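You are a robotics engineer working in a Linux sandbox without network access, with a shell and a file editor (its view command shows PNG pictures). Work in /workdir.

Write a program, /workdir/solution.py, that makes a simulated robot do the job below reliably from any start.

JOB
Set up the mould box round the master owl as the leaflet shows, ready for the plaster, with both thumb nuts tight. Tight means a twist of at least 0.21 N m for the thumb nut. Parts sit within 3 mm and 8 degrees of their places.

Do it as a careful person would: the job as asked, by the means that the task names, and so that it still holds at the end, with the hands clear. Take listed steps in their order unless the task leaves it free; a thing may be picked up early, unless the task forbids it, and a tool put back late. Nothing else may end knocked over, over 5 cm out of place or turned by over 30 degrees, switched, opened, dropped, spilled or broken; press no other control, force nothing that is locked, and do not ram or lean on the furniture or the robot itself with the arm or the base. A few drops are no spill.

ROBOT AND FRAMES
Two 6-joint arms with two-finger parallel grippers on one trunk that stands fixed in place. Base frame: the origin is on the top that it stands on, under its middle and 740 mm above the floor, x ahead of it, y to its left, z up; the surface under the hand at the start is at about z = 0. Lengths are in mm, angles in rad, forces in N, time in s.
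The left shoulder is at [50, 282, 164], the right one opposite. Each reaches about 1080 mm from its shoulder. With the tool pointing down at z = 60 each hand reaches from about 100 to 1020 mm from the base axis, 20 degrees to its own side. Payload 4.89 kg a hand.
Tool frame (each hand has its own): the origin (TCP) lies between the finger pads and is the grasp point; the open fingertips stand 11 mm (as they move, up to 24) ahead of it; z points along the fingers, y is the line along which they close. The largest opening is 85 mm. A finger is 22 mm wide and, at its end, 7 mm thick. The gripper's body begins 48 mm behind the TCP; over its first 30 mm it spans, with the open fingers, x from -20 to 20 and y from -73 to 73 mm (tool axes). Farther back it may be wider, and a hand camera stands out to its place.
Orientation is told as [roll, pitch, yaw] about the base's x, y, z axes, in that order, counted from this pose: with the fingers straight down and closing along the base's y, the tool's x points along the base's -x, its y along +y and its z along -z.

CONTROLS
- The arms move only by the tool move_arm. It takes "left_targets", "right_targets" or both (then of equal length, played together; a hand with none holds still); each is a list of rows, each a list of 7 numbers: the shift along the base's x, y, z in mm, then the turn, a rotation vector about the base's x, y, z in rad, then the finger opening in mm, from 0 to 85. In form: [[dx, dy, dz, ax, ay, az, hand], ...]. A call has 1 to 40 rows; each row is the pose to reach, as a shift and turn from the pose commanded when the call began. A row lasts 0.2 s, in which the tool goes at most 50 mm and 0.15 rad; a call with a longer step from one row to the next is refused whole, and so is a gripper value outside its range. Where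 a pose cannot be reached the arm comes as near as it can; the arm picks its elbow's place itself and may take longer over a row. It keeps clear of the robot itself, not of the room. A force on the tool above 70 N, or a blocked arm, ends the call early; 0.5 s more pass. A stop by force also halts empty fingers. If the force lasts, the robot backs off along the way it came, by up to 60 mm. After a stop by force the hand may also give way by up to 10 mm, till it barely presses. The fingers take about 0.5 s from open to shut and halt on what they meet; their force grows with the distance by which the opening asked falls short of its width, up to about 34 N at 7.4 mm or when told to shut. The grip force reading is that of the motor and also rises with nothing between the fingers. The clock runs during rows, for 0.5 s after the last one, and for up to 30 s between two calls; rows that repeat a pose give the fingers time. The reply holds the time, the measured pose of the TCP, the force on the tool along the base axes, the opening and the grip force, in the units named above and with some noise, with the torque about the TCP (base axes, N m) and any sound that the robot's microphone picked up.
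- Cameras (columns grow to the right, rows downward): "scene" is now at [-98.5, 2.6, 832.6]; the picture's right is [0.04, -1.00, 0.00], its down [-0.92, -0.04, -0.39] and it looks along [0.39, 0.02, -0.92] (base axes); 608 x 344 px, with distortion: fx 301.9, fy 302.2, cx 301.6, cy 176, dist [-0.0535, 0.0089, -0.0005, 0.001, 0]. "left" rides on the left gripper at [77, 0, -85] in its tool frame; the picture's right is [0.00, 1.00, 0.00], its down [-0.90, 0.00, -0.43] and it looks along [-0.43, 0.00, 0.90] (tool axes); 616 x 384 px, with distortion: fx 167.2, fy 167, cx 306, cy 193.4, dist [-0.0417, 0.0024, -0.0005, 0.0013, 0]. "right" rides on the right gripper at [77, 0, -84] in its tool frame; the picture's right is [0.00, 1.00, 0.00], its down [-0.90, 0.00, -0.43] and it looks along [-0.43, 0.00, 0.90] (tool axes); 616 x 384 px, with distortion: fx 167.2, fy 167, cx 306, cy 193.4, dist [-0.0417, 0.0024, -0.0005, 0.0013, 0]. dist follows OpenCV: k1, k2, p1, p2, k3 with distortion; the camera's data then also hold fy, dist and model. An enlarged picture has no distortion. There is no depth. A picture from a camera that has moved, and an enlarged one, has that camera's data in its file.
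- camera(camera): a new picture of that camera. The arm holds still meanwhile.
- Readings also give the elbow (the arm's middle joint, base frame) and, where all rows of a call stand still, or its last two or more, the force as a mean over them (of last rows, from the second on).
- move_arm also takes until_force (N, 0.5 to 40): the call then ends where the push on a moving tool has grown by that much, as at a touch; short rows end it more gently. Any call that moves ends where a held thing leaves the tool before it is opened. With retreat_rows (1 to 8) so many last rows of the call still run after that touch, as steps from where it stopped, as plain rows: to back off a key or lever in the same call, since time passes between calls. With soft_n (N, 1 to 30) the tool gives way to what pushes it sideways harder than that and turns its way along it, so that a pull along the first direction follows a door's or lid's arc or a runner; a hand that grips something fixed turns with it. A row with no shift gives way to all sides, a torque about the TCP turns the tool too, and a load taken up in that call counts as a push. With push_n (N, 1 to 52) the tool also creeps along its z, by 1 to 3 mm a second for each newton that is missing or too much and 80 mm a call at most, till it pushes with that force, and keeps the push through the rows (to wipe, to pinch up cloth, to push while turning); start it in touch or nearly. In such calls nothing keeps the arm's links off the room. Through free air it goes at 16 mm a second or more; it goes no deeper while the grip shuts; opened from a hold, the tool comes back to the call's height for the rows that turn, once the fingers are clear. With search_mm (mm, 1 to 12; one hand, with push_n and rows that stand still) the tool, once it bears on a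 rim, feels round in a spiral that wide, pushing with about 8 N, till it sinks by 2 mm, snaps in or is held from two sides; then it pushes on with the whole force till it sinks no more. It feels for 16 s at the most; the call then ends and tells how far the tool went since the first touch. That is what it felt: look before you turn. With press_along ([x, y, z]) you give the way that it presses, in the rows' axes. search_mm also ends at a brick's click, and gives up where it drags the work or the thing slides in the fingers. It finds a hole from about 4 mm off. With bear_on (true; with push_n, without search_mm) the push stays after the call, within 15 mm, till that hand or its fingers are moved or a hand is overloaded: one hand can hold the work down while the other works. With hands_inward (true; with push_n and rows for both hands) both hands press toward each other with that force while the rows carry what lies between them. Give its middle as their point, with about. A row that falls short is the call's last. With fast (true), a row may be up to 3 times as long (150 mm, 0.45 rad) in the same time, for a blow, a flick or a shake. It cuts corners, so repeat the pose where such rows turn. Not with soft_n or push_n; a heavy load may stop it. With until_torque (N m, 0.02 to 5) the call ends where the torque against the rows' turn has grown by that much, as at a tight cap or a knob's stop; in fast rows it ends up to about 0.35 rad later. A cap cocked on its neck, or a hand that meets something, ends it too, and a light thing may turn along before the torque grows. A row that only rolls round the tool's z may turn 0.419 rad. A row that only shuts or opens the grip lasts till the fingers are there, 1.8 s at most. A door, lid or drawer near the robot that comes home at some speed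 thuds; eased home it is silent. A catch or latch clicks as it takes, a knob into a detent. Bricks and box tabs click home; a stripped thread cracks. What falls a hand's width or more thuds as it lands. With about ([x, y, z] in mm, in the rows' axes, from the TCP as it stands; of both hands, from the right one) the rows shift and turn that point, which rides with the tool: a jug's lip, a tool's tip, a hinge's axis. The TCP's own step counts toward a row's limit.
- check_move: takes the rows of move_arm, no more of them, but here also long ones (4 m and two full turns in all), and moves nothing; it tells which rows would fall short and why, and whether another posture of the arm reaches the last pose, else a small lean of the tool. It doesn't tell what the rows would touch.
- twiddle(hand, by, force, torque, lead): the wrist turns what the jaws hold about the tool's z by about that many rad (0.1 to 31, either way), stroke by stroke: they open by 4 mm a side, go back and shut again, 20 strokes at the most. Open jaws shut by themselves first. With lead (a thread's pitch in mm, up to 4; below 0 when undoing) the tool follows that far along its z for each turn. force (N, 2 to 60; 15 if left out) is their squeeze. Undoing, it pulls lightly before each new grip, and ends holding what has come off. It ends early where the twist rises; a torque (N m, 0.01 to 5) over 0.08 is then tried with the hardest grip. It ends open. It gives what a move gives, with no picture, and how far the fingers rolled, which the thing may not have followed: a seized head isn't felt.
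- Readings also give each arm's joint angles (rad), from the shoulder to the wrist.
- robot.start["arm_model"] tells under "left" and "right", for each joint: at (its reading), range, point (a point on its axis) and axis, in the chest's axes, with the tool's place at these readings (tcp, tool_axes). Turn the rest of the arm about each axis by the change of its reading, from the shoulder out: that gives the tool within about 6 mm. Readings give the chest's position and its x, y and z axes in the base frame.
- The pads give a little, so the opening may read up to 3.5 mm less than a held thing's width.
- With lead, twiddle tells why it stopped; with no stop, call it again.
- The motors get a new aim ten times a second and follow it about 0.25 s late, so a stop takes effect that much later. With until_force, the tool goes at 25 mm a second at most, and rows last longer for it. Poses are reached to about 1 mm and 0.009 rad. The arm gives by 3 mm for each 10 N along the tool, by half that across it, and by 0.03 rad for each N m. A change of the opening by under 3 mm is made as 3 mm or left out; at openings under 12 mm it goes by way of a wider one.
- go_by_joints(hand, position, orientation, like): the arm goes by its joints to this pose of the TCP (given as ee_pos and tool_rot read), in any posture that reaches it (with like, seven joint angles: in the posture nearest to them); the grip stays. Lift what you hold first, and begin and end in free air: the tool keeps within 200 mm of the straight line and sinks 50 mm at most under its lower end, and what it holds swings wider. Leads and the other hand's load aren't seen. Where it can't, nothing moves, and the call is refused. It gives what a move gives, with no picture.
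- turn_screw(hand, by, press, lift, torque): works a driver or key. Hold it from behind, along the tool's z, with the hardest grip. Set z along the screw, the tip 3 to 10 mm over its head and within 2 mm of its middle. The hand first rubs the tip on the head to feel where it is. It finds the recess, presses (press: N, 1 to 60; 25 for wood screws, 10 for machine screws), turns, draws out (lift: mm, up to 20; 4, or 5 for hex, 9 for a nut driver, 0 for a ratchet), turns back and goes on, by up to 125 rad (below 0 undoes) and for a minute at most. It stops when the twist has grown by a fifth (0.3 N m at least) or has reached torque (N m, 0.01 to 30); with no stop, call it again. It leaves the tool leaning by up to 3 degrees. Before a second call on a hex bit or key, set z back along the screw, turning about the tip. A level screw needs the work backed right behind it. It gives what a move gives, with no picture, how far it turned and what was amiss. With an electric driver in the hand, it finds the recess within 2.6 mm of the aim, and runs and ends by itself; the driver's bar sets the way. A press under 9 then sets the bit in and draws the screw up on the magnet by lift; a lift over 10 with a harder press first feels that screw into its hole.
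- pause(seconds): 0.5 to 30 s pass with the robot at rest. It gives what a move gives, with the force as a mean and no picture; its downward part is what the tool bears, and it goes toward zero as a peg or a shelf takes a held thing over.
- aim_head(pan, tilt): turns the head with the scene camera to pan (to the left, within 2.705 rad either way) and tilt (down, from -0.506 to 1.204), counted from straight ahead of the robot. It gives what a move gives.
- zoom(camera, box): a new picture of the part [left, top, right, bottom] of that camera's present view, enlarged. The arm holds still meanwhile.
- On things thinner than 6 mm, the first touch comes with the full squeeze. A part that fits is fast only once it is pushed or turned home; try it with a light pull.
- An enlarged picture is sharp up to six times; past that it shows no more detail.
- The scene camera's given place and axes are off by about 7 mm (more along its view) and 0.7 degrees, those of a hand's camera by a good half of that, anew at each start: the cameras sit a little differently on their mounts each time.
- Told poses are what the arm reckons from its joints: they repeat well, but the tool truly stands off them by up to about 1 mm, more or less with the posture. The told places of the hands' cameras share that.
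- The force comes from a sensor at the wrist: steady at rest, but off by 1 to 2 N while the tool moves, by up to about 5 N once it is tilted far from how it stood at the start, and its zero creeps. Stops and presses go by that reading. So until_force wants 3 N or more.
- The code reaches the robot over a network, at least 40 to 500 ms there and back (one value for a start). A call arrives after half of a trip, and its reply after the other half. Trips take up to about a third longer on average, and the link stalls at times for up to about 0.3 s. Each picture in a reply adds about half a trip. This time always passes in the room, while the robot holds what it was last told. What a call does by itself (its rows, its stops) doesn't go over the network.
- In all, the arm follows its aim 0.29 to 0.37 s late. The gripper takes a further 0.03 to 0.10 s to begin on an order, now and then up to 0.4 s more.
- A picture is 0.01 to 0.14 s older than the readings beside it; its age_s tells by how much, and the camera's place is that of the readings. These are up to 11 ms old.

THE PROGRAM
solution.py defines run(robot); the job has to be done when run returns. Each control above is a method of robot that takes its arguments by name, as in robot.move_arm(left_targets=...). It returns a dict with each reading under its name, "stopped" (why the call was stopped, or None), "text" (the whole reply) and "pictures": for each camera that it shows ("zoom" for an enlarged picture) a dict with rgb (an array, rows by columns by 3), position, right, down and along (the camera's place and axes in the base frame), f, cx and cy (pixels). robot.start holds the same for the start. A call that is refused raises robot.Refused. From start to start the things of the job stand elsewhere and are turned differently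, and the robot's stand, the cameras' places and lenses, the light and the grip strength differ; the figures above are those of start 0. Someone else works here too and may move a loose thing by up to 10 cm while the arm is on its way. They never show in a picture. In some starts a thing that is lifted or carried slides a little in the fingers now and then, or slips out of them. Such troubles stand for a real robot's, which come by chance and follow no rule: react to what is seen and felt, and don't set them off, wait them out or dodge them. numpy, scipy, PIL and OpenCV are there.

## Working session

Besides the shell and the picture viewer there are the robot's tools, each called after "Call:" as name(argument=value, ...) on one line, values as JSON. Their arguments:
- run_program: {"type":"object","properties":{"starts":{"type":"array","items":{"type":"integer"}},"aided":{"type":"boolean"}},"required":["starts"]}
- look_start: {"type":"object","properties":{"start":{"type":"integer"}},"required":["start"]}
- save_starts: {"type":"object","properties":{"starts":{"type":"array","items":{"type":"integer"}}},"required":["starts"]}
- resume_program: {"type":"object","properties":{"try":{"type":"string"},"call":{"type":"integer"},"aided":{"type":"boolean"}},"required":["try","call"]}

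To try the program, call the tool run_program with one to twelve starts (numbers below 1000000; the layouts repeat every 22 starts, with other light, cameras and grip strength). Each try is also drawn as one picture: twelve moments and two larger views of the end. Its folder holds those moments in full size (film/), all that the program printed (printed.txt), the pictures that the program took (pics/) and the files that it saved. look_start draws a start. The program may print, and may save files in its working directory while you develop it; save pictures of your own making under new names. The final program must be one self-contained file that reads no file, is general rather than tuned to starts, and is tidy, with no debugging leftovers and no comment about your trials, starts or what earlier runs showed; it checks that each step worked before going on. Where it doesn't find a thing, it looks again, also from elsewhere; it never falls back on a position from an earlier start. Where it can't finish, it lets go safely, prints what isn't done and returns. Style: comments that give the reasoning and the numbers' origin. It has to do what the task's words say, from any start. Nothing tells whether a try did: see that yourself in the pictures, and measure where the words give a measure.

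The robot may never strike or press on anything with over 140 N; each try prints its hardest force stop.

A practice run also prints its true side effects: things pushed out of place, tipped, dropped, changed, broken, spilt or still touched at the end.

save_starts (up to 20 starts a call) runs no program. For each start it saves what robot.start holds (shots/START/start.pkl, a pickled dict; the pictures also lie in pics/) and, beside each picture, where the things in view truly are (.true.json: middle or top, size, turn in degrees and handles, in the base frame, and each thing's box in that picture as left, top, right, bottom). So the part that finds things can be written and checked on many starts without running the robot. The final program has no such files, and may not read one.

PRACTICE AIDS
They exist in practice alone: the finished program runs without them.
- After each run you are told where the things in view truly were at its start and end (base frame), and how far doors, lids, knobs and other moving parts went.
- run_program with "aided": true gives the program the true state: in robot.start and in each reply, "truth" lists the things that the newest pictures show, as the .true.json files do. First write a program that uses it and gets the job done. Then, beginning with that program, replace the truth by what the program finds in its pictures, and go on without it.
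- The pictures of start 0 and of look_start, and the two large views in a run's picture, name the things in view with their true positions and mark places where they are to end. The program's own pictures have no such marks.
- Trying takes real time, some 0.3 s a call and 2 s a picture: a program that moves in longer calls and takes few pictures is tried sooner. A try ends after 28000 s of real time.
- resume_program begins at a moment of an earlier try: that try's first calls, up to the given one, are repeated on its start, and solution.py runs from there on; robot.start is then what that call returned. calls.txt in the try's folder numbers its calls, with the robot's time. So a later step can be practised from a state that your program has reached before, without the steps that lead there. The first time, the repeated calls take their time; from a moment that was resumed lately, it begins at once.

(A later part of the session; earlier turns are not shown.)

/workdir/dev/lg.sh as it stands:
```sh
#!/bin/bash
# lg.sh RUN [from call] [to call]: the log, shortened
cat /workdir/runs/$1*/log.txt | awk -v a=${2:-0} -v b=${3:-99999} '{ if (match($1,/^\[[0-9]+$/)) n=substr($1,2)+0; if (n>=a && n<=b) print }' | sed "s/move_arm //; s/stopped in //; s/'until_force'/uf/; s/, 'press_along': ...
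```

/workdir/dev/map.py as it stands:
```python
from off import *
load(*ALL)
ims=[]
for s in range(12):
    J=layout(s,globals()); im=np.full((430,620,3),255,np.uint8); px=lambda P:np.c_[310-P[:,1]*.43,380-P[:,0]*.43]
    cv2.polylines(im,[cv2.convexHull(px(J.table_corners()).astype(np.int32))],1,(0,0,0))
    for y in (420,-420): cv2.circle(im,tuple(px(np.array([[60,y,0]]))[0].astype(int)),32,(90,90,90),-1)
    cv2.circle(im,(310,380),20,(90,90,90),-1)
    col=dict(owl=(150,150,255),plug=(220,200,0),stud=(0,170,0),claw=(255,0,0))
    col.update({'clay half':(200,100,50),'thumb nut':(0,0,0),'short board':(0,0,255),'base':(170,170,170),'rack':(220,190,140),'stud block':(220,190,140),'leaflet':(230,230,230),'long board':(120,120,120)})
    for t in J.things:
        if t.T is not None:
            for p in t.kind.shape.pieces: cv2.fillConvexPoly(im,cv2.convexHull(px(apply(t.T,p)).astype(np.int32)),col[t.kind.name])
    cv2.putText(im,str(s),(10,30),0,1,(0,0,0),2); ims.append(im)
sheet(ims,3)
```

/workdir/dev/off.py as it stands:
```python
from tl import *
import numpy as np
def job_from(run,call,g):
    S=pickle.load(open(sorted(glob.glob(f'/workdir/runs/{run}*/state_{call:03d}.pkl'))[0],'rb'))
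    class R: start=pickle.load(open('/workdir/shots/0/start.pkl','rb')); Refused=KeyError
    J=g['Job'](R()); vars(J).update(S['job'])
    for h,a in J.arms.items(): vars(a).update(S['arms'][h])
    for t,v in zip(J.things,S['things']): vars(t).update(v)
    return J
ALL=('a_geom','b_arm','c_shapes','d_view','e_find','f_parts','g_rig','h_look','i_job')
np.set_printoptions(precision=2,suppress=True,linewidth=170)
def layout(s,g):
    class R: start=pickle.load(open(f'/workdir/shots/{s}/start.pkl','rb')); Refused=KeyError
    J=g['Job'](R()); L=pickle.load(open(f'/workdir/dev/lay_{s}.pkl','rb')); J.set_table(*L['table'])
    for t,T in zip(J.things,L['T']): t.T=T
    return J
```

```bash
cd /workdir/dev; grep -h PECKS /workdir/runs/018*/log.txt | awk '{print $NF}' | sort -n | uniq -c | tr '\n' ';'; grep -h CHECK_MOVE /workdir/runs/018*/log.txt | cut -c1-200| head; W=220 ./lg.sh 018_start7 | awk '/plan .* 14 thumb/{p=1} p' | head -40 | grep -v "^ " ; W=200 ./lg.sh 018_start8 | grep -B3 -A3 "no free way"; python map.py
```

```text
     45 1;      2 2;[23 19s] CHECK_MOVE 36 left hand would fall short: row 24, 25, 26, 27, 28, 29, 30, 31, 32, 33, 34, 35, 36 (row 24: joint 6 at its end (1 is at the shoulder); short by 2.0 mm and 2.356 rad; another pos
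[27 28s] CHECK_MOVE 36 left hand would fall short: row 24, 25, 26, 27, 28, 29, 30, 31, 32, 33, 34, 35, 36 (row 24: joint 6 at its end (1 is at the shoulder); short by 3.0 mm and 2.443 rad; another pos
[42 43s] CHECK_MOVE 27 right hand would fall short: row 24, 25, 26, 27 (row 24: joint 6 at its end (1 is at the shoulder); short by 4.0 mm and 1.047 rad; another posture of the arm reaches the last po
[14 13s] CHECK_MOVE 25 left hand would fall short: row 24, 25 (row 24: joint 6 at its end (1 is at the shoulder); short by 3.0 mm and 0.681 rad; another posture of the arm reaches the last pose)
[18 20s] CHECK_MOVE 36 left hand would fall short: row 24, 25, 26, 27, 28, 29, 30, 31, 32, 33, 34, 35, 36 (row 24: joint 6 at its end (1 is at the shoulder); short by 1.0 mm and 2.513 rad; another pos
[66 72s] CHECK_MOVE 32 right hand would fall short: row 24, 25, 26, 27, 28, 29, 30, 31, 32 (row 24: joint 6 at its end (1 is at the shoulder); short by 3.0 mm and 1.466 rad; another posture of the arm
[75 92s] CHECK_MOVE 36 right hand would fall short: row 27 (row 27: joint 6 at its end (1 is at the shoulder); short by 9.0 mm and 3.211 rad; another posture of the arm reaches the last pose)
[176 220s] CHECK_MOVE 31 right hand would fall short: row 27 (row 27: joint 6 at its end (1 is at the shoulder); short by 15.0 mm and 3.264 rad; another posture of the arm reaches the last pose)
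[340 444s] CHECK_MOVE 27 right hand would fall short: row 24, 25, 26, 27 (row 24: joint 6 at its end (1 is at the shoulder); short by 8.0 mm and 1.326 rad; another posture of the arm reaches the last 
[354 462s] CHECK_MOVE 37 right hand would fall short: row 25 (row 25: joint 6 at its end (1 is at the shoulder); short by 24.0 mm and 3.787 rad; another posture of the arm reaches the last pose)
[378 505s] plan 0.5s 14 thumb nut [208. 383. 0.] ('right', 'lean', 0.26, 'open', 45.1, 'park', [-0.2, 1.6], 'ASIDE')
[380 510s] route 3 0.8s
[381 510s] CHECK_MOVE 24 right hand would fall short: row 18, 19, 20, 21, 22, 23, 24 (row 18: joint 6 at its end (1 is at the shoulder); short by 33.0 mm and 2.217 rad; another posture of the arm reaches the last pose)
[385 523s] sight thumb nut (-1.98 2.68 -0.00 | -0 -0 -5) q 0.82
[385 523s] plan 0.4s 14 thumb nut [205. 385. -0.] ('right', 'lean', 0.26, 'open', 45.1, 'park', [-0.2, 1.6], 'ASIDE')
[388 529s] {uf: 5} z 29.30 F [0.4, 1.6, 0.8] M [-0.25, 0.05, 0.1] w 44.8 | 
[390 532s] TROUBLE the fingers closed to 0.0 mm on the thumb nut
[391 535s] {uf: 15} z 77.80 F [-0.5, 1.4, 0.0] M [-0.23, -0.03, 0.05] w 45.6 | 
[391 535s] plan 0.4s 14 thumb nut [205. 385. -0.] ('right', 'lean', 0.26, 'open', 45.1, 'park', [-0.2, 1.6], 'ASIDE')
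[394 537s] sight thumb nut LOST q 0.00
[394 537s] look_at [205.29 384.74 -0. ]
[397 539s] survey 0.2s found [] missing ['leaflet', 'thumb nut']
[397 539s] TROUBLE there is no room for the arm at its goal
[397 539s] route None 0.0s
[397 539s] look_at [205.29 384.74 -0. ]
[400 541s] survey 0.2s found [] missing ['leaflet', 'thumb nut']
[400 541s] TROUBLE there is no room for the arm at its goal
[400 541s] route None 0.0s
[400 541s] look_at [205.29 384.74 -0. ]
[403 543s] survey 0.2s found [] missing ['leaflet', 'thumb nut']
[403 543s] TROUBLE there is no room for the arm at its goal
[403 543s] route None 0.0s
[403 543s] Traceback (most recent call last):
[457 888s] CHECK 14 thumb nut True (0.25 -0.46 0.14 | -2 0 0) e 0.86
[457 888s] plan 0.3s 15 thumb nut [ 92. 194. 0.] ('right', 'lean', 0.0, 'open', 45.1, 'park', [0.6, 0.5], 'seat')
[460 894s] CHECK_MOVE 26 right hand would fall short: row 24 (row 24: the arm would meet the other arm; short by 14.0 mm and 3.857 rad; another posture of the arm reaches the last pose)
[460 894s] TROUBLE no free way was found
[460 894s] route None 3.3s
[460 894s] plan 0.3s 15 thumb nut [ 92. 194. 0.] ('right', 'lean', 0.0, 'open', 45.1, 'park', [0.6, 0.5], 'seat')
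[461 894s] CHECK_MOVE 34 right hand would fall short: row 24, 25, 26, 27, 28, 29, 30, 31, 32, 33, 34 (row 24: joint 6 at its end (1 is at the shoulder); short by 7.0 mm and 2.321 rad; another posture 
```

View /tmp/a.png

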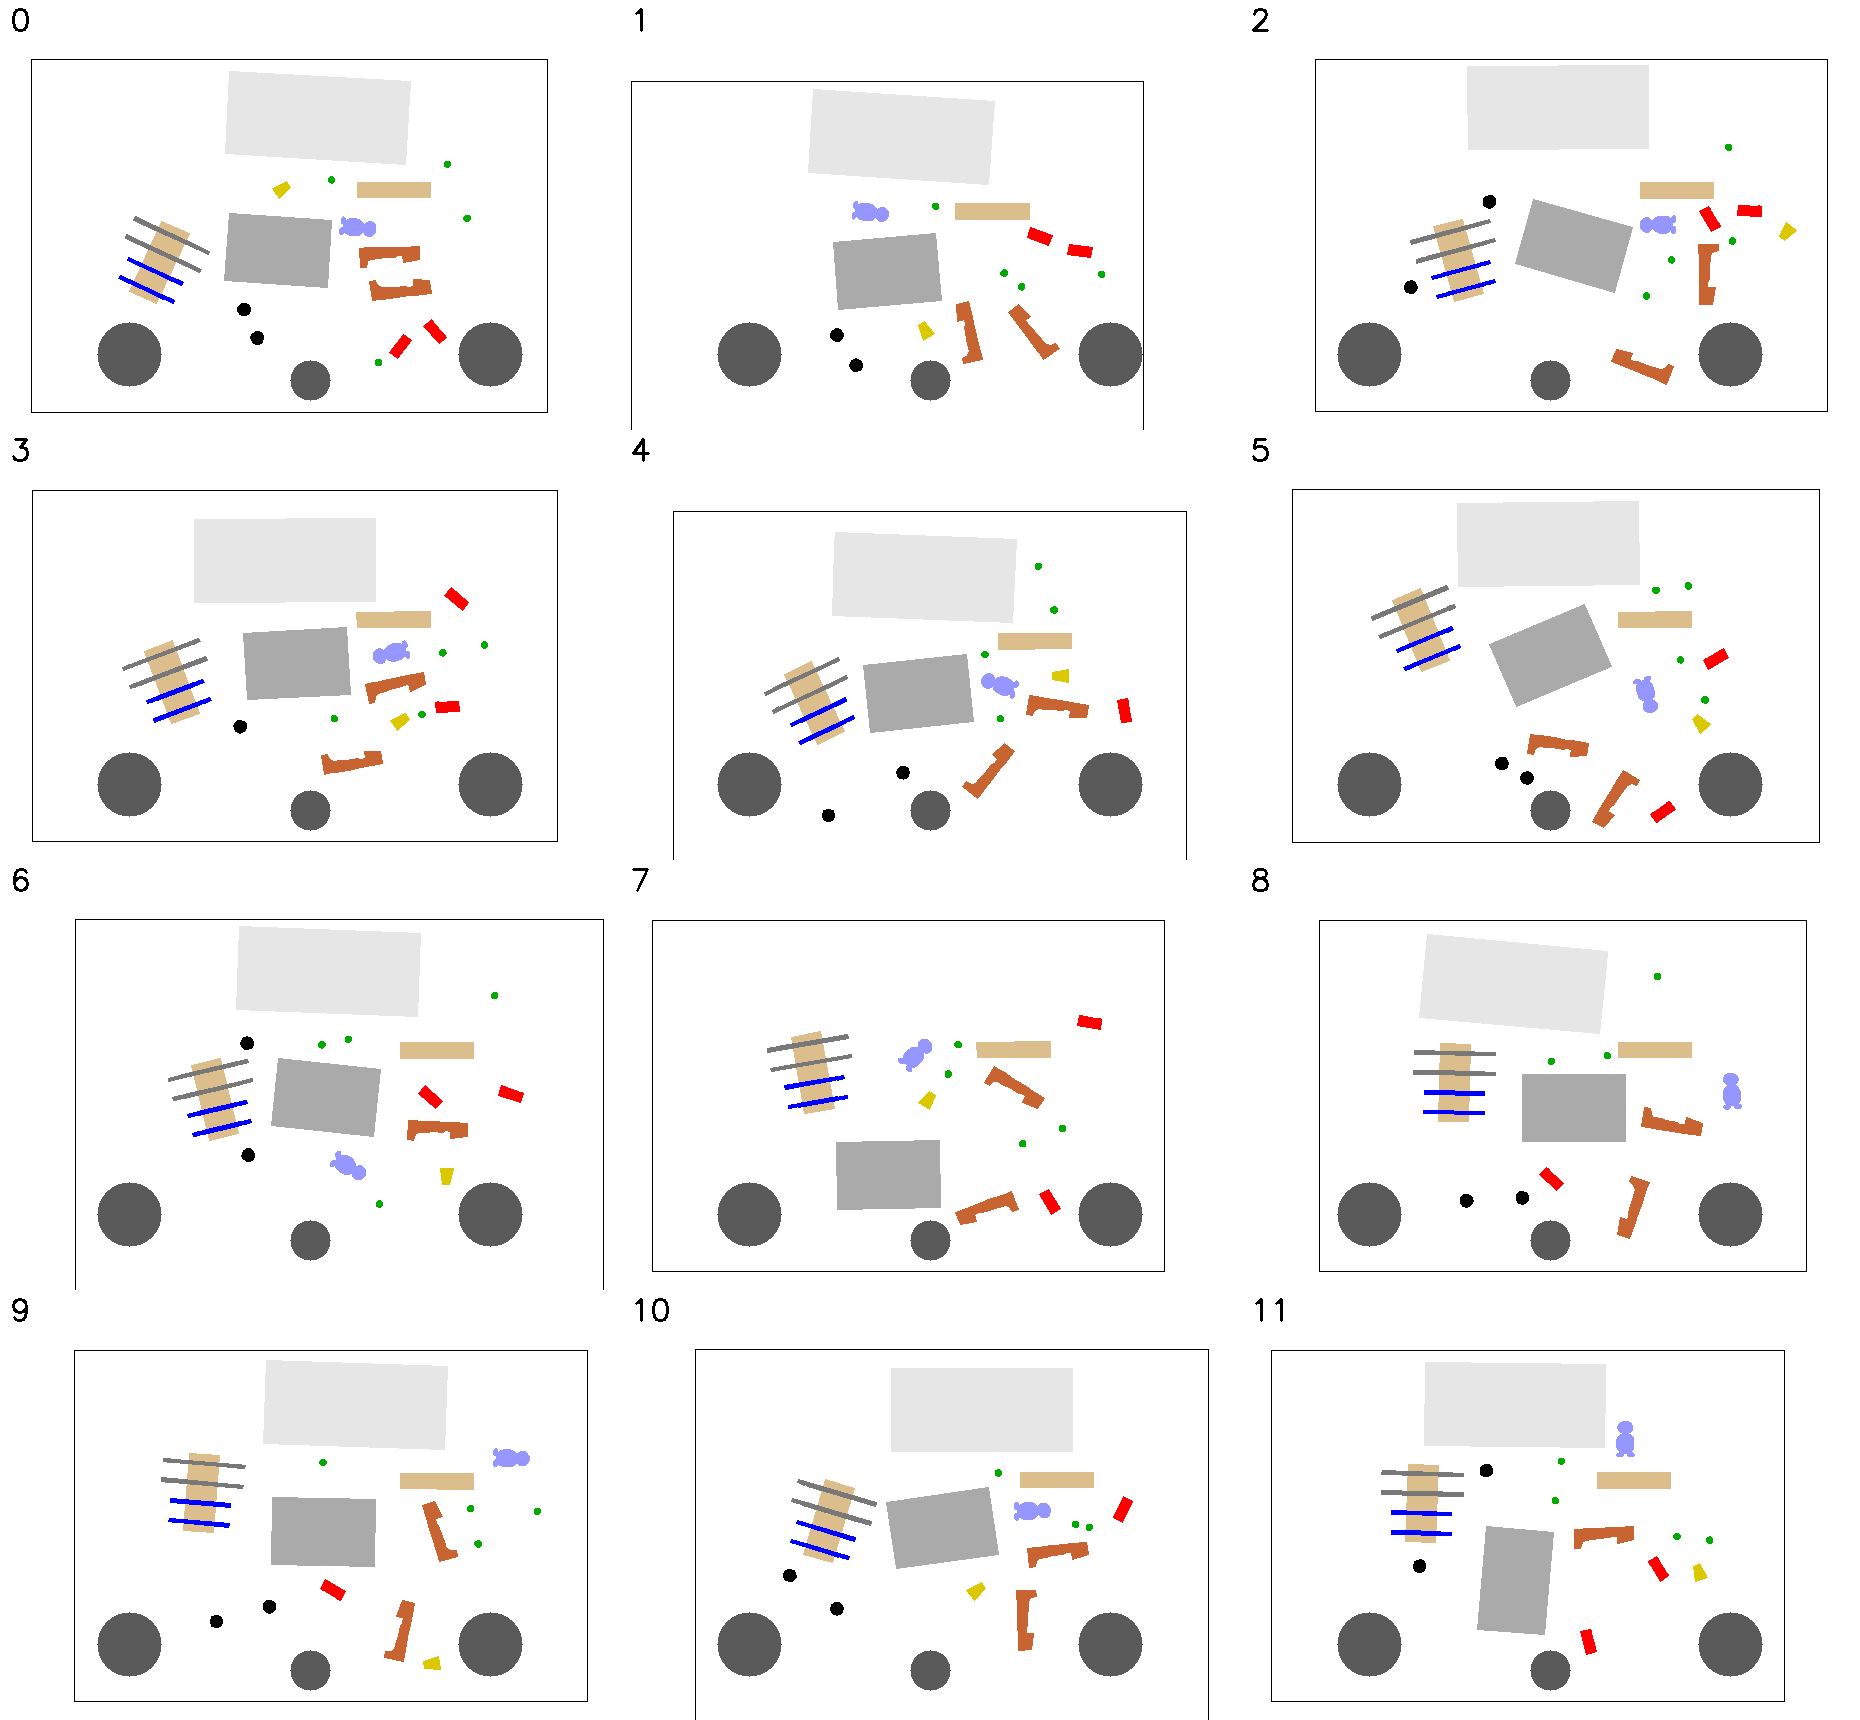

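```bash
cd /workdir/dev; wc -l *.py; cat a_geom.py b_arm.py
```

```text
   123 a_geom.py
   167 b_arm.py
   188 c_shapes.py
    13 cov.py
   156 d_view.py
    17 e1.py
    39 e2.py
    46 e3.py
    41 e4.py
    12 e5.py
   121 e_find.py
     9 ed.py
    86 f_parts.py
   291 g_rig.py
   274 h_look.py
   302 i_job.py
    15 m1.py
    26 m2.py
    17 m3.py
    48 m4.py
    12 m5.py
    34 m6.py
    15 map.py
    69 meas.py
    23 mklay.py
     9 mont.py
    16 off.py
    26 s1.py
    32 s2.py
    27 s3.py
    10 sh.py
     9 slides.py
    23 t1.py
    11 t2.py
    10 t3.py
    13 t4.py
    12 t5.py
    11 t6.py
    13 t7.py
    24 t8.py
    37 t9.py
    22 tl.py
    13 top.py
    27 tune.py
    56 xlib.py
   122 z_debug.py
  2667 total
import itertools
from collections import namedtuple

import cv2
import numpy as np
from scipy.optimize import least_squares
from scipy.spatial import ConvexHull
from scipy.spatial.transform import Rotation

# ----------------------------------------------------------------------------
# Poses: 4 x 4 matrices, mm and rad.
# ----------------------------------------------------------------------------

PI = np.pi
UP = np.array([0.0, 0.0, 1.0])
TOOL_DOWN = np.diag([-1.0, 1.0, -1.0, 1.0])     # the tool's axes at roll = pitch = yaw = 0


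def pose(shift=(0, 0, 0), turn=(0, 0, 0)):
    T = np.eye(4)
    T[:3, :3] = cv2.Rodrigues(np.array(turn, float))[0]
    T[:3, 3] = shift
    return T


def flat(x, y, yaw=0.0, z=0.0):
    return pose((x, y, z), (0, 0, yaw))


def inv(T):
    out = np.eye(4)
    out[:3, :3] = T[:3, :3].T
    out[:3, 3] = -T[:3, :3].T @ T[:3, 3]
    return out


def apply(T, points):
    return np.asarray(points, float) @ T[:3, :3].T + T[:3, 3]


def shifted(T, by):
    return pose(by) @ T


def turn_of(T):
    return Rotation.from_matrix(T[:3, :3]).as_rotvec()


def yaw_of(T):
    return np.arctan2(T[1, 0], T[0, 0])


def tilt_of(T):
    return np.arccos(np.clip(T[2, 2], -1, 1))


def distance(A, B):
    return np.linalg.norm(A[:3, 3] - B[:3, 3])


def angle(A, B):
    return np.linalg.norm(turn_of(inv(A) @ B))


def blend(A, B, share):
    """The pose that lies this share of the straight way from A to B."""
    T = A @ pose(turn=share * turn_of(inv(A) @ B))
    T[:3, 3] = A[:3, 3] + share * (B[:3, 3] - A[:3, 3])
    return T


def unit(v):
    return v / np.maximum(np.linalg.norm(v, axis=-1, keepdims=True), 1e-9)


def box(x, y, z, round_=False):
    """A box from its ranges along the three axes, as (pose of its middle, half sizes, round).
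    A round one stands for the upright cylinder in it."""
    ranges = np.array([x, y, z], float)
    return pose(ranges.mean(1)), np.abs(ranges[:, 1] - ranges[:, 0]) / 2, round_


def moved(T, boxes):
    return [(T @ frame, half, round_) for frame, half, round_ in boxes]


CUBE = np.array(list(itertools.product((-1.0, 1.0), repeat=3)))
CAN = np.array([(np.cos(t), np.sin(t), z) for t in np.arange(16) * PI / 8 for z in (-1, 1)])


def corners(frame, half, round_):
    return apply(frame, (CAN if round_ else CUBE) * half)


class Boxes:
    """A set of boxes to keep clear of."""

    FAR = 60.0      # no margin that is asked for is as wide as this

    def __init__(self, boxes):
        frames = np.array([frame for frame, _, _ in boxes]).reshape(-1, 4, 4)
        self.half = np.array([half for _, half, _ in boxes]).reshape(-1, 3)
        self.round = np.array([round_ for _, _, round_ in boxes], bool)
        self.axes, self.middle = frames[:, :3, :3], frames[:, :3, 3]
        self.extent = np.einsum("bij,bj->bi", np.abs(self.axes), self.half)

    def gap(self, balls):
        """For each row of balls (x, y, z, radius), its least distance to a box; below zero inside one."""
        points, radii = balls[..., :3], balls[..., 3]
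        reach = self.extent + self.FAR + radii.max()
        near = ((points.min((0, 1)) < self.middle + reach) & (points.max((0, 1)) > self.middle - reach)).all(1)
        least = np.full(len(balls), self.FAR)
        for i in np.nonzero(near)[0]:
            local = np.abs((points - self.middle[i]) @ self.axes[i])
            x, y, z = np.moveaxis(local - self.half[i], -1, 0)
            across = np.hypot(local[..., 0], local[..., 1]) - self.half[i, 0] if self.round[i] else beyond(x, y)
            least = np.minimum(least, (beyond(across, z) - radii).min(1))
        return least


def beyond(a, b):
    """The distance from a corner's inside, for a point that lies a and b beyond its two faces."""
    return np.where((a > 0) & (b > 0), np.hypot(a, b), np.maximum(a, b))

# ----------------------------------------------------------------------------
# The arms' kinematics and bodies.
# The link lengths are read off robot.start["arm_model"]; the left arm is the
# mirror image of the right one. Joints: pan, shoulder, elbow, three at the wrist.
# ----------------------------------------------------------------------------

SIDE = {"left": -1.0, "right": 1.0}
ARM_FOOT = np.array([60.0, -420.0, 164.0])      # the right arm's pan axis at shoulder height
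UPPER_ARM, FOREARM, WRIST, WRIST_TO_TCP = 425.0, 392.0, 100.0, 242.0
OFFSET = 134.0                                  # the tool's plane lies this far beside the pan axis
# The told joint ranges, each less 0.05 to 0.1 rad. The elbow and the fifth joint
# also stay away from stretched, where rows of tool poses would be ambiguous.
JOINT_LOW = np.array([-2.88, -1.55, 0.30, -1.05, 0.45, -2.98])
JOINT_HIGH = np.array([2.88, 1.85, 2.81, 4.65, 2.69, 2.98])


def links(hand, q):
    """Axes and joint places for rows of joint angles, as of the right arm."""
    pan, lift, elbow, w1, w2, w3 = np.atleast_2d(q).T[:, :, None]
    ahead = np.hstack([np.cos(pan), np.sin(pan), 0 * pan])
    side = np.hstack([-np.sin(pan), np.cos(pan), 0 * pan])
    upper = np.sin(lift) * ahead + np.cos(lift) * UP
    fore = np.sin(lift + elbow) * ahead + np.cos(lift + elbow) * UP
    axis = np.cos(lift + elbow - w1) * ahead - np.sin(lift + elbow - w1) * UP
    z = np.sin(w2) * np.cross(side, axis) + np.cos(w2) * side
    x = -np.cos(w3) * axis - np.sin(w3) * np.cross(z, axis)
    knee = ARM_FOOT + UPPER_ARM * upper
    wrist = knee + FOREARM * fore
    centre = wrist + OFFSET * side + WRIST * axis
    flip = np.array([1, SIDE[hand], 1])
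    parts = dict(side=side, upper=upper, fore=fore, axis=axis, x=x, z=z, knee=knee,
                 wrist=wrist, centre=centre, foot=ARM_FOOT + 0 * knee)
    return {name: value * flip for name, value in parts.items()}


def tool_poses(hand, q):
    k = links(hand, q)
    T = np.tile(np.eye(4), (len(k["z"]), 1, 1))
    T[:, :3, 0], T[:, :3, 1], T[:, :3, 2] = k["x"], np.cross(k["z"], k["x"]), k["z"]
    T[:, :3, 3] = k["centre"] + WRIST_TO_TCP * k["z"]
    return T


def joints_for(hand, poses):
    """Joint angles for tool poses, elbow up; NaN where a pose is out of reach."""
    T = np.asarray(poses).reshape(-1, 4, 4)
    flip = np.array([1, SIDE[hand], 1])
    x, z = T[:, :3, 0] * flip, T[:, :3, 2] * flip
    centre = T[:, :3, 3] * flip - WRIST_TO_TCP * z - ARM_FOOT
    with np.errstate(invalid="ignore"):
        pan = (np.arctan2(centre[:, 1], centre[:, 0])
               - np.arcsin(OFFSET / np.hypot(centre[:, 0], centre[:, 1])))
        ahead = np.stack([np.cos(pan), np.sin(pan), 0 * pan], 1)
        side = np.cross(UP, ahead)
        axis = unit(np.cross(z, side))
        wrist = centre - WRIST * axis
        out, high = (wrist * ahead).sum(1), wrist[:, 2]
        elbow = np.arccos((out ** 2 + high ** 2 - UPPER_ARM ** 2 - FOREARM ** 2)
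                          / (2 * UPPER_ARM * FOREARM))
        lift = np.arctan2(out, high) - np.arctan2(FOREARM * np.sin(elbow),
                                                  UPPER_ARM + FOREARM * np.cos(elbow))
        w1 = lift + elbow - np.arctan2(-axis[:, 2], (axis * ahead).sum(1))
        w2 = np.arccos((z * side).sum(1))
        w3 = np.arctan2((np.cross(x, axis) * z).sum(1), -(axis * x).sum(1))
        q = np.stack([pan, lift, elbow, w1, w2, w3], 1)
        q[~((q >= JOINT_LOW) & (q <= JOINT_HIGH)).all(1)] = np.nan
    return q


def capsules(hand, q):
    """The arm's links as (name, one end, other end, radius), sized like a UR5e's."""
    k = links(hand, q)
    side, foot, knee, wrist, centre, z = (k[n] for n in ("side", "foot", "knee", "wrist", "centre", "z"))
    return [
        ("foot", foot - 160 * UP, foot - 130 * UP, 75),
        ("column", foot - 100 * UP, foot + 20 * UP, 60),
        ("shoulder", foot + 38 * side, foot + 158 * side, 60),
        ("upper", foot + 138 * side, foot + 138 * side + 400 * k["upper"], 52),
        ("elbow", knee + 27 * side, knee + 147 * side, 58),
        ("fore", knee + 7 * side, wrist + 7 * side, 40),
        ("wrist1", wrist - 13 * side, wrist + 127 * side, 41),
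        ("wrist2", centre - 110 * k["axis"], centre + 10 * k["axis"], 41),
        ("wrist3", centre - 20 * z, centre + 112 * z, 41),
    ]


def tip_reach(opening):
    """How far the fingertips stand ahead of the TCP. They swing on 57 mm links; this
    gives the told 11 mm when open and 24 mm when shut, and agrees with touching the table."""
    return np.sqrt(57.15 ** 2 - (opening / 2 - 5.1) ** 2) - 32.3


def hand_boxes(opening):
    """The gripper without its camera, in the tool frame, from the told sizes and from pictures of it."""
    half, tip = opening / 2, tip_reach(opening)
    boxes = [box((-15, 15), (-38, 38), (-105, -48)),
             box((-38, 38), (-38, 38), (-135, -103)),
             box((-55, -30), (-18, 18), (-122, -82))]
    for s in (-1, 1):
        boxes += [box((-11, 11), (s * half, s * (half + 7.5)), (tip - 38, tip)),
                  box((-7, 7), (s * half, s * (half + 14.5)), (tip - 42, tip - 6)),
                  box((-17, 17), (s * (half + 2), s * (half + 34)), (tip - 66, tip - 42)),
                  box((-19, 19), (s * max(half - 14, 5), s * (62 + opening / 7.7)), (tip - 104, tip - 62))]
    return boxes


def hand_balls(opening):
    """The gripper as balls (x, y, z, radius) in the tool frame, for planning."""
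    half, tip = opening / 2, tip_reach(opening)
    balls = [(0, 0, -66, 20), (0, 0, -90, 26), (0, 0, -122, 40), (-41, 0, -102, 25), (82, 0, -100, 21),
             (52, 0, -114, 12)]
    knuckle = np.array([half + 27.5, tip - 52])
    driver = np.array([61 + opening / 21, -67 - opening / 3.9])
    for s in (-1, 1):
        balls += [(x, s * (half + 3.75), tip - z, 4.2) for x in (-7.2, 0, 7.2) for z in (4, 11, 19, 28)]
        balls += [(0, s * (half + 8), tip - z, 7.5) for z in (13, 23, 33)]
        balls += [(x, s * (half + 11), tip - 46, 9) for x in (-10, 10)]
        balls += [(0, s * 27, -92, 19), (0, s * (half / 2 + 10), tip / 2 - 65, 19)]
        for share in (0, 0.33, 0.67, 1):
            y, z = knuckle + share * (driver - knuckle)
            balls += [(x, s * y, z, 9) for x in (-7, 7)]
    return np.array(balls)


def link_balls(links_):
    """Capsules as rows of balls, at most a radius apart."""
    return np.stack([np.c_[a + share * (b - a), np.full(len(a), radius)] for _, a, b, radius in links_
                     for share in np.linspace(0, 1, int(np.linalg.norm(b[0] - a[0]) / radius) + 2)], 1)


def carried(tools, balls):
    """Balls that ride with the tool, one row of them for each tool pose."""
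    points = balls[:, :3] @ tools[:, :3, :3].transpose(0, 2, 1) + tools[:, None, :3, 3]
    return np.concatenate([points, np.broadcast_to(balls[:, 3:], (*points.shape[:2], 1))], 2)


def link_gap(balls, links_):
    """For each row of balls, its least distance to these capsules."""
    least = np.inf
    for _, a, b, radius in links_:
        offset, axis = balls[..., :3] - a[:, None], (b - a)[:, None]
        share = np.clip((offset * axis).sum(2) / (axis * axis).sum(2), 0, 1)
        gaps = np.linalg.norm(offset - share[..., None] * axis, axis=2) - radius - balls[..., 3]
        least = np.minimum(least, gaps.min(1))
    return least


# The scene camera's mast, from pictures of it: a round foot, a plate and a leaning pole.
MAST = [box((-46, 46), (-46, 46), (0, 45), True), box((-80, 65), (-22, 22), (45, 115))] + moved(
    pose((-9, 0, 110), (0, -0.172, 0)), [box((-20, 20), (-20, 20), z, True) for z in ((0, 330), (330, 780))])
BALL = unit(np.array([v for v in itertools.product((-1.0, 0.0, 1.0), repeat=3) if any(v)])) * 1.1


def robot_pieces(joints, openings, eye, slack):
    """Convex pieces that cover the robot as seen from `eye`. They are grown by 0.8 mm and by
    `slack` times their distance, for the camera's error. Links round the eye itself are left out."""
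    def grow(point):
        return 0.8 + slack * np.linalg.norm(point - eye)

    boxes, pieces = MAST[:-1], []           # the pole's top is above or behind every camera's view
    for hand, q in joints.items():
        boxes += moved(tool_poses(hand, q)[0], hand_boxes(openings[hand]))
        for _, a, b, radius in capsules(hand, q):
            if min(np.linalg.norm(a - eye), np.linalg.norm(b - eye)) > 130:
                pieces.append(np.vstack([end + BALL * (radius + grow(end)) for end in (a, b)]))
    return pieces + [corners(frame, half + grow(frame[:3, 3]), round_) for frame, half, round_ in boxes]
```

```bash
cd /workdir/dev; cat g_rig.py
```

```text
# ----------------------------------------------------------------------------
# The robot: readings, pictures and moves that keep clear of all that is known.
# ----------------------------------------------------------------------------

class Trouble(Exception):
    """A step did not work out; it may be tried again."""


# How far short of its own links the robot stops by itself, as measured with check_move
# against the bodies above.
OTHER_ARM_MARGIN = 42.0
LINK_MARGINS = dict(foot=30.0, column=26.0, shoulder=34.0)
OWN_ARM_MARGIN = 34.0
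MAST_MARGIN = 36.0              # of the upper arm, elbow and forearm
ROOM_MARGIN = 12.0              # to walls, leaflet and mast, whose places are known to some 5 mm
TRAVEL_MARGIN = 20.0            # to things, on the way, where rows cut corners
TRAVEL_HEIGHT = 50.0            # over the owl, the tallest thing that may lie about unnoticed
PAD_GIVE = 4.5                  # the opening is told to read up to 3.5 mm under a held thing's width
LEVERS = np.array([700, 700, 600, 350, 300, 100])       # mm that the hand moves for each rad of a joint


def guarded(links_, margin):
    return [(name, a, b, radius + LINK_MARGINS.get(name, margin)) for name, a, b, radius in links_]


class Arm:
    def __init__(self, hand, start):
        self.hand = hand
        self.read(start)
        self.opening, self.held, self.grip, self.gripped = 85.0, None, None, 0.0
        self.lens = start["pictures"][hand]
        self.camera = inv(self.tool) @ camera_pose(self.lens)
        self.mount = np.eye(4)      # the camera's true pose, counted from the told one

    def read(self, reply):
        position, turn, joints, self.width = (
            reply[f"{self.hand}_{name}"] for name in ("ee_pos", "tool_rot", "joint angles", "grip_width"))
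        self.tool = pose(position, Rotation.from_euler("xyz", turn).as_rotvec()) @ TOOL_DOWN
        self.q = np.delete(joints, 2)       # the third of the seven readings is no joint

    def balls(self, opening=None):
        """The hand with what it holds."""
        balls = hand_balls(self.opening if opening is None else opening)
        if self.held:
            balls = np.vstack([balls, carried(self.grip[None], self.held.kind.balls)[0]])
        return balls


class Rig:
    def __init__(self, robot):
        self.robot = robot
        self.arms = {hand: Arm(hand, robot.start) for hand in SIDE}
        self.scene_lens, self.scene_error = robot.start["pictures"]["scene"], np.eye(4)
        self.things, self.walls = [], []
        self.random = np.random.default_rng(0)

    def other(self, arm):
        return self.arms["left" if arm.hand == "right" else "right"]

    def call(self, control, **arguments):
        try:
            reply = getattr(self.robot, control)(**arguments)
        except self.robot.Refused as refusal:
            raise Trouble(f"{control} was refused: {refusal}") from None
        for arm in self.arms.values():
            if arm.hand + "_ee_pos" in reply:
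                arm.read(reply)
            if arm.held:
                arm.held.T = arm.tool @ arm.grip
                if arm.width < arm.gripped - PAD_GIVE:
                    part, arm.held = arm.held, None
                    part.lose()
                    raise Trouble(f"the {part.kind.name} slipped out of the hand")
        return reply

    # Pictures.

    def placed(self, but=None):
        """The things whose place is known and that are in no hand."""
        held = [arm.held for arm in self.arms.values()]
        return [thing for thing in self.things if thing.T is not None and thing is not but and thing not in held]

    def block_robot(self, view, slack):
        joints, openings = ({hand: getattr(arm, name) for hand, arm in self.arms.items()} for name in ("q", "width"))
        view.blocked = view.outline(robot_pieces(joints, openings, view.eye, slack)) | (view.rgb.max(2) == 0)
        return view

    def zoom(self, camera, lens, T, points, tiles=1):
        """Enlarged pictures that together show these points from the camera pose T."""
        c = apply(inv(T), points)
        ideal = np.clip(c[:, :2] / np.maximum(c[:, 2:], 10), -2.2, 2.2)
        square = (ideal ** 2).sum(1, keepdims=True)
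        pixels = ideal * (1 + lens["dist"][0] * square + lens["dist"][1] * square ** 2) * lens["f"]
        size, least = np.array(lens["rgb"].shape[1::-1]), np.array([64, 40])
        pixels = np.clip(pixels + (lens["cx"], lens["cy"]), 0, size)
        span = np.maximum(np.ptp(pixels, axis=0), least)
        low = np.clip((pixels.min(0) + pixels.max(0) - span) / 2, 0, size - span)
        boxes = [np.r_[np.floor(low + span * tile / tiles), np.ceil(low + span * np.add(tile, 1) / tiles)]
                 for tile in itertools.product(range(tiles), repeat=2)]
        return [self.call("zoom", camera=camera, box=np.minimum(b, np.r_[size, size]).astype(int).tolist())
                ["pictures"]["zoom"] for b in boxes]

    def hand_view(self, arm, points):
        """An enlarged picture of those of the points that the gripper does not hide."""
        camera = arm.tool @ arm.camera @ arm.mount
        whole = self.block_robot(View(arm.lens["rgb"], camera, arm.lens["f"], (arm.lens["cx"], arm.lens["cy"])), 0.004)
        shown = whole.at(~whole.blocked, points)
        picture, = self.zoom(arm.hand, arm.lens, camera, points[shown] if shown.any() else points)
        view = View(picture["rgb"], camera_pose(picture) @ arm.mount, picture["f"], (picture["cx"], picture["cy"]))
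        return self.block_robot(view, 0.004)

    def scene_view(self, points):
        """Three by three enlarged pictures, put together: about one pixel to the millimetre.
        They all look the same way and differ only in scale and centre."""
        tiles = self.zoom("scene", self.scene_lens, camera_pose(self.scene_lens), points, tiles=3)
        f = np.median([tile["f"] for tile in tiles])
        lows = [-np.array([tile["cx"], tile["cy"]]) * f / tile["f"] for tile in tiles]
        highs = [low + np.array(tile["rgb"].shape[1::-1]) * f / tile["f"] for low, tile in zip(lows, tiles)]
        corner = np.min(lows, 0)
        width, height = (np.max(highs, 0) - corner).astype(int)
        rgb = np.zeros((height, width, 3), np.uint8)
        for low, tile in zip(lows, tiles):
            cv2.warpAffine(tile["rgb"], np.c_[np.eye(2) * f / tile["f"], low - corner], (width, height), rgb,
                           cv2.INTER_LINEAR, cv2.BORDER_TRANSPARENT)
        return self.block_robot(View(rgb, self.scene_error @ camera_pose(tiles[0]), f, -corner), 0.014)

    # Clearances: how many mm are left beyond the margin, for each row of joint angles.

    def obstacles(self, but=None):
        """What has to be passed with a wide berth, and what the fingers may come close to."""
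        room, things = self.walls + MAST, []
        for thing in self.placed(but):
            (room if thing.kind is LEAFLET else things).extend(moved(thing.T, thing.kind.shape.boxes))
        return Boxes(room), Boxes(things)

    @staticmethod
    def clearance(hand, q, balls, obstacles):
        """Columns: the arm to the room and to itself; the hand to things; the hand's height."""
        room, things = obstacles
        parts = capsules(hand, q)
        links_, held = link_balls(parts[2:]), carried(tool_poses(hand, q), balls)
        own = guarded(parts, OWN_ARM_MARGIN)
        own = np.minimum(link_gap(held, own[:4] + own[5:6]), link_gap(link_balls(parts[7:]), own[:4]))
        own = np.minimum(own, Boxes(MAST).gap(link_balls(parts[3:6])) - MAST_MARGIN)
        wide = np.minimum.reduce([room.gap(links_), things.gap(links_), room.gap(held),
                                  (links_[..., 2] - links_[..., 3]).min(1)])
        return np.c_[np.minimum(own, wide - ROOM_MARGIN), things.gap(held),
                     (held[..., 2] - held[..., 3]).min(1)]

    def apart(self, arm, q, balls, other_q):
        """The clearance to the other arm when that stands at other_q."""
        other = self.other(arm)
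        tool = tool_poses(other.hand, other_q)
        body = np.concatenate([link_balls(capsules(arm.hand, q)[2:]), carried(tool_poses(arm.hand, q), balls)], 1)
        its_balls = carried(tool, other.balls())[0]
        its_hand = Boxes([(tool[0] @ pose((20, 0, -60)), np.array([80.0, 75.0, 85.0]), False)]
                         + [box(*zip(its_balls[:, :3].min(0), its_balls[:, :3].max(0)))] * bool(other.held))
        return np.minimum(link_gap(body, guarded(capsules(other.hand, other_q), OTHER_ARM_MARGIN)),
                          its_hand.gap(body) - OTHER_ARM_MARGIN)

    # Ways from one posture to another.

    def route(self, arm, goal, opening, wary):
        """Joint angles to pass through: straight, else over the top, else by a random search.
        The margins to the room and the robot are widened by `wary`."""
        obstacles, balls, other_q = self.obstacles(), arm.balls(opening), self.other(arm).q
        ends = np.array([arm.q, goal])

        def spare(q):
            return (np.c_[self.clearance(arm.hand, q, balls, obstacles), self.apart(arm, q, balls, other_q)]
                    - (wary, TRAVEL_MARGIN, TRAVEL_HEIGHT, wary))

        # An end may lie within the margins; the way then has to leave them steadily or straight up.
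        at_ends = np.minimum(spare(ends), 0) - 0.5
        if at_ends[1, [0, 3]].min() + wary < -ROOM_MARGIN:
            raise Trouble("there is no room for the arm at its goal")

        def free(a, b, steadily=0.1):
            q = np.linspace(a, b, int(np.abs((b - a) * LEVERS).max() / 12) + 2)
            gone = np.abs((q[:, None] - ends) * LEVERS).max(2)
            allowed = np.minimum((at_ends + steadily * gone[..., None]).min(1), 0)
            return all((spare(q[i::4]) >= allowed[i::4]).all() for i in (2, 0, 1, 3) if i < len(q))

        if free(*ends):
            return list(ends)
        tools = tool_poses(arm.hand, ends)
        for height in (160, 220, 300, 400):
            over = joints_for(arm.hand, [shifted(T, UP * max(height - T[2, 3], 0)) for T in tools])
            way = [ends[0], *over, ends[1]]
            if not np.isnan(over).any() and all(map(free, way, way[1:], (0, 0.1, 0))):
                return way
        return self.random_route(ends, free)

    def random_route(self, ends, free):
        """Grows a tree of free steps from each end until they meet (RRT-Connect), then cuts it short."""
        trees = [[[end]] for end in ends]       # each branch is held as its whole way from the root

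        def grow(tree, aim):
            way = min(tree, key=lambda way: np.linalg.norm((aim - way[-1]) * LEVERS))
            step = way[-1] + (aim - way[-1]) * min(1, 150 / max(np.linalg.norm((aim - way[-1]) * LEVERS), 1e-9))
            if free(way[-1], step):
                tree.append(way + [step])
                return tree[-1]
            return None

        for i in range(600):
            aim = self.random.normal(ends[self.random.integers(2)], (0.5, 0.4, 0.4, 0.4, 0.15, 0.8))
            mine = grow(trees[i % 2], np.clip(aim, JOINT_LOW, JOINT_HIGH))
            while mine and (theirs := grow(trees[1 - i % 2], mine[-1])):
                if np.allclose(theirs[-1], mine[-1]):
                    rest = (mine + theirs[::-1])[::-1 if i % 2 else 1]
                    way = rest[:1]
                    while len(rest) > 1:
                        rest = rest[next((j for j in range(len(rest) - 1, 1, -1) if free(rest[0], rest[j])), 1):]
                        way.append(rest[0])
                    return way
        raise Trouble("no free way was found")

    # Moves.

    @staticmethod
    def rows(arm, start, poses):
        targets = [[*(T[:3, 3] - start[:3, 3]), *turn_of(T @ inv(start)), arm.opening] for T in poses]
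        return {arm.hand + "_targets": np.round(targets, 5).tolist()}

    def follow(self, arm, poses, opening=None, **options):
        """Takes the tool through poses that are at most a row apart; returns the last reply.
        The rows count from the measured pose, which takes up the arm's own small error."""
        arm.opening = arm.opening if opening is None else opening
        start = arm.tool
        while poses:
            part, poses = poses[:22], poses[22:]        # 22 rows turn by less than half a turn
            reply = self.call("move_arm", **self.rows(arm, start, part), **options)
            if reply["stopped"]:
                break
            start = part[-1]
        return reply

    def line(self, arm, goal, step=40.0, **options):
        rows = int(max(distance(arm.tool, goal) / step, angle(arm.tool, goal) / 0.13)) + 1
        return self.follow(arm, [blend(arm.tool, goal, i / rows) for i in range(1, rows + 1)] + [goal], **options)

    def arrive(self, arm, goal, reply):
        if reply["stopped"] or distance(arm.tool, goal) > 6 or angle(arm.tool, goal) > 0.04:
            raise Trouble(f"the {arm.hand} arm did not get there: {reply['stopped']}")

    def move(self, arm, goal, **options):
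        """A straight move through free air."""
        self.arrive(arm, goal, self.line(arm, goal, **options))

    def travel(self, arm, goal, opening=None, then=()):
        """Goes round all obstacles to these joint angles, if the robot agrees that it can get
        there and on to the poses `then`; where it cannot, it would stray from the way."""
        for wary in (0, 20):
            way, poses = self.route(arm, goal, max(arm.width, opening or 0), wary), []
            for a, b in zip(way, way[1:]):
                fine = tool_poses(arm.hand, np.linspace(a, b, 11))
                rows = 10 * max(max(distance(A, B) / 45, angle(A, B) / 0.135) for A, B in zip(fine, fine[1:]))
                rows = int(max(rows, np.abs(b - a).max() / 0.2)) + 1
                # Each corner is repeated, so that the arm, which lags, does not cut it.
                poses += [*tool_poses(arm.hand, np.linspace(a, b, rows + 1)[1:]), fine[-1]]
            trial = poses[::-1 - len(poses) // 38][::-1] + list(then)
            if "would meet" not in self.call("check_move", **self.rows(arm, arm.tool, trial))["text"]:
                return self.arrive(arm, poses[-1], self.follow(arm, poses, opening))
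        raise Trouble(f"the {arm.hand} arm would come too near the robot itself")

    def set_fingers(self, arm, opening):
        return self.follow(arm, [arm.tool], opening)

    def parking(self, arm):
        """Postures for an idle arm, the handiest first: raised, with the tool down and swung
        outward or inward; then with the arm bolt upright, which clears the table round its foot."""
        folded = [(pan, -0.1, 1.6, 1.5, PI / 2, 0) for pan in (-0.45, -0.2, -0.05, 0.1, -0.9, -1.4, 0.4, 0.8)]
        upright = [(pan, -0.15, 0.5, 0.35, PI / 2, 0) for pan in (0, -0.6, 0.6, -1.2, 1.2, -1.8, 1.8, -2.3, -2.8)]
        q = np.array(folded + upright)
        spare = self.clearance(arm.hand, q, arm.balls(), self.obstacles())
        return q[(spare > (8, TRAVEL_MARGIN, TRAVEL_HEIGHT)).all(1)]

    def park(self, arm, q=None):
        q = next(iter(self.parking(arm)), arm.q) if q is None else q
        if np.abs(q - arm.q).max() > 0.03:
            self.travel(arm, q)

    def go(self, arm, q, park, opening=None, then=()):
        """Sends the other arm to `park` and this one to q; if this one is in the way, it yields first."""
        other = self.other(arm)
        if self.apart(arm, arm.q[None], arm.balls(), park)[0] < 0:
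            self.park(arm)
        self.park(other, park)
        self.travel(arm, q, opening, then)
```

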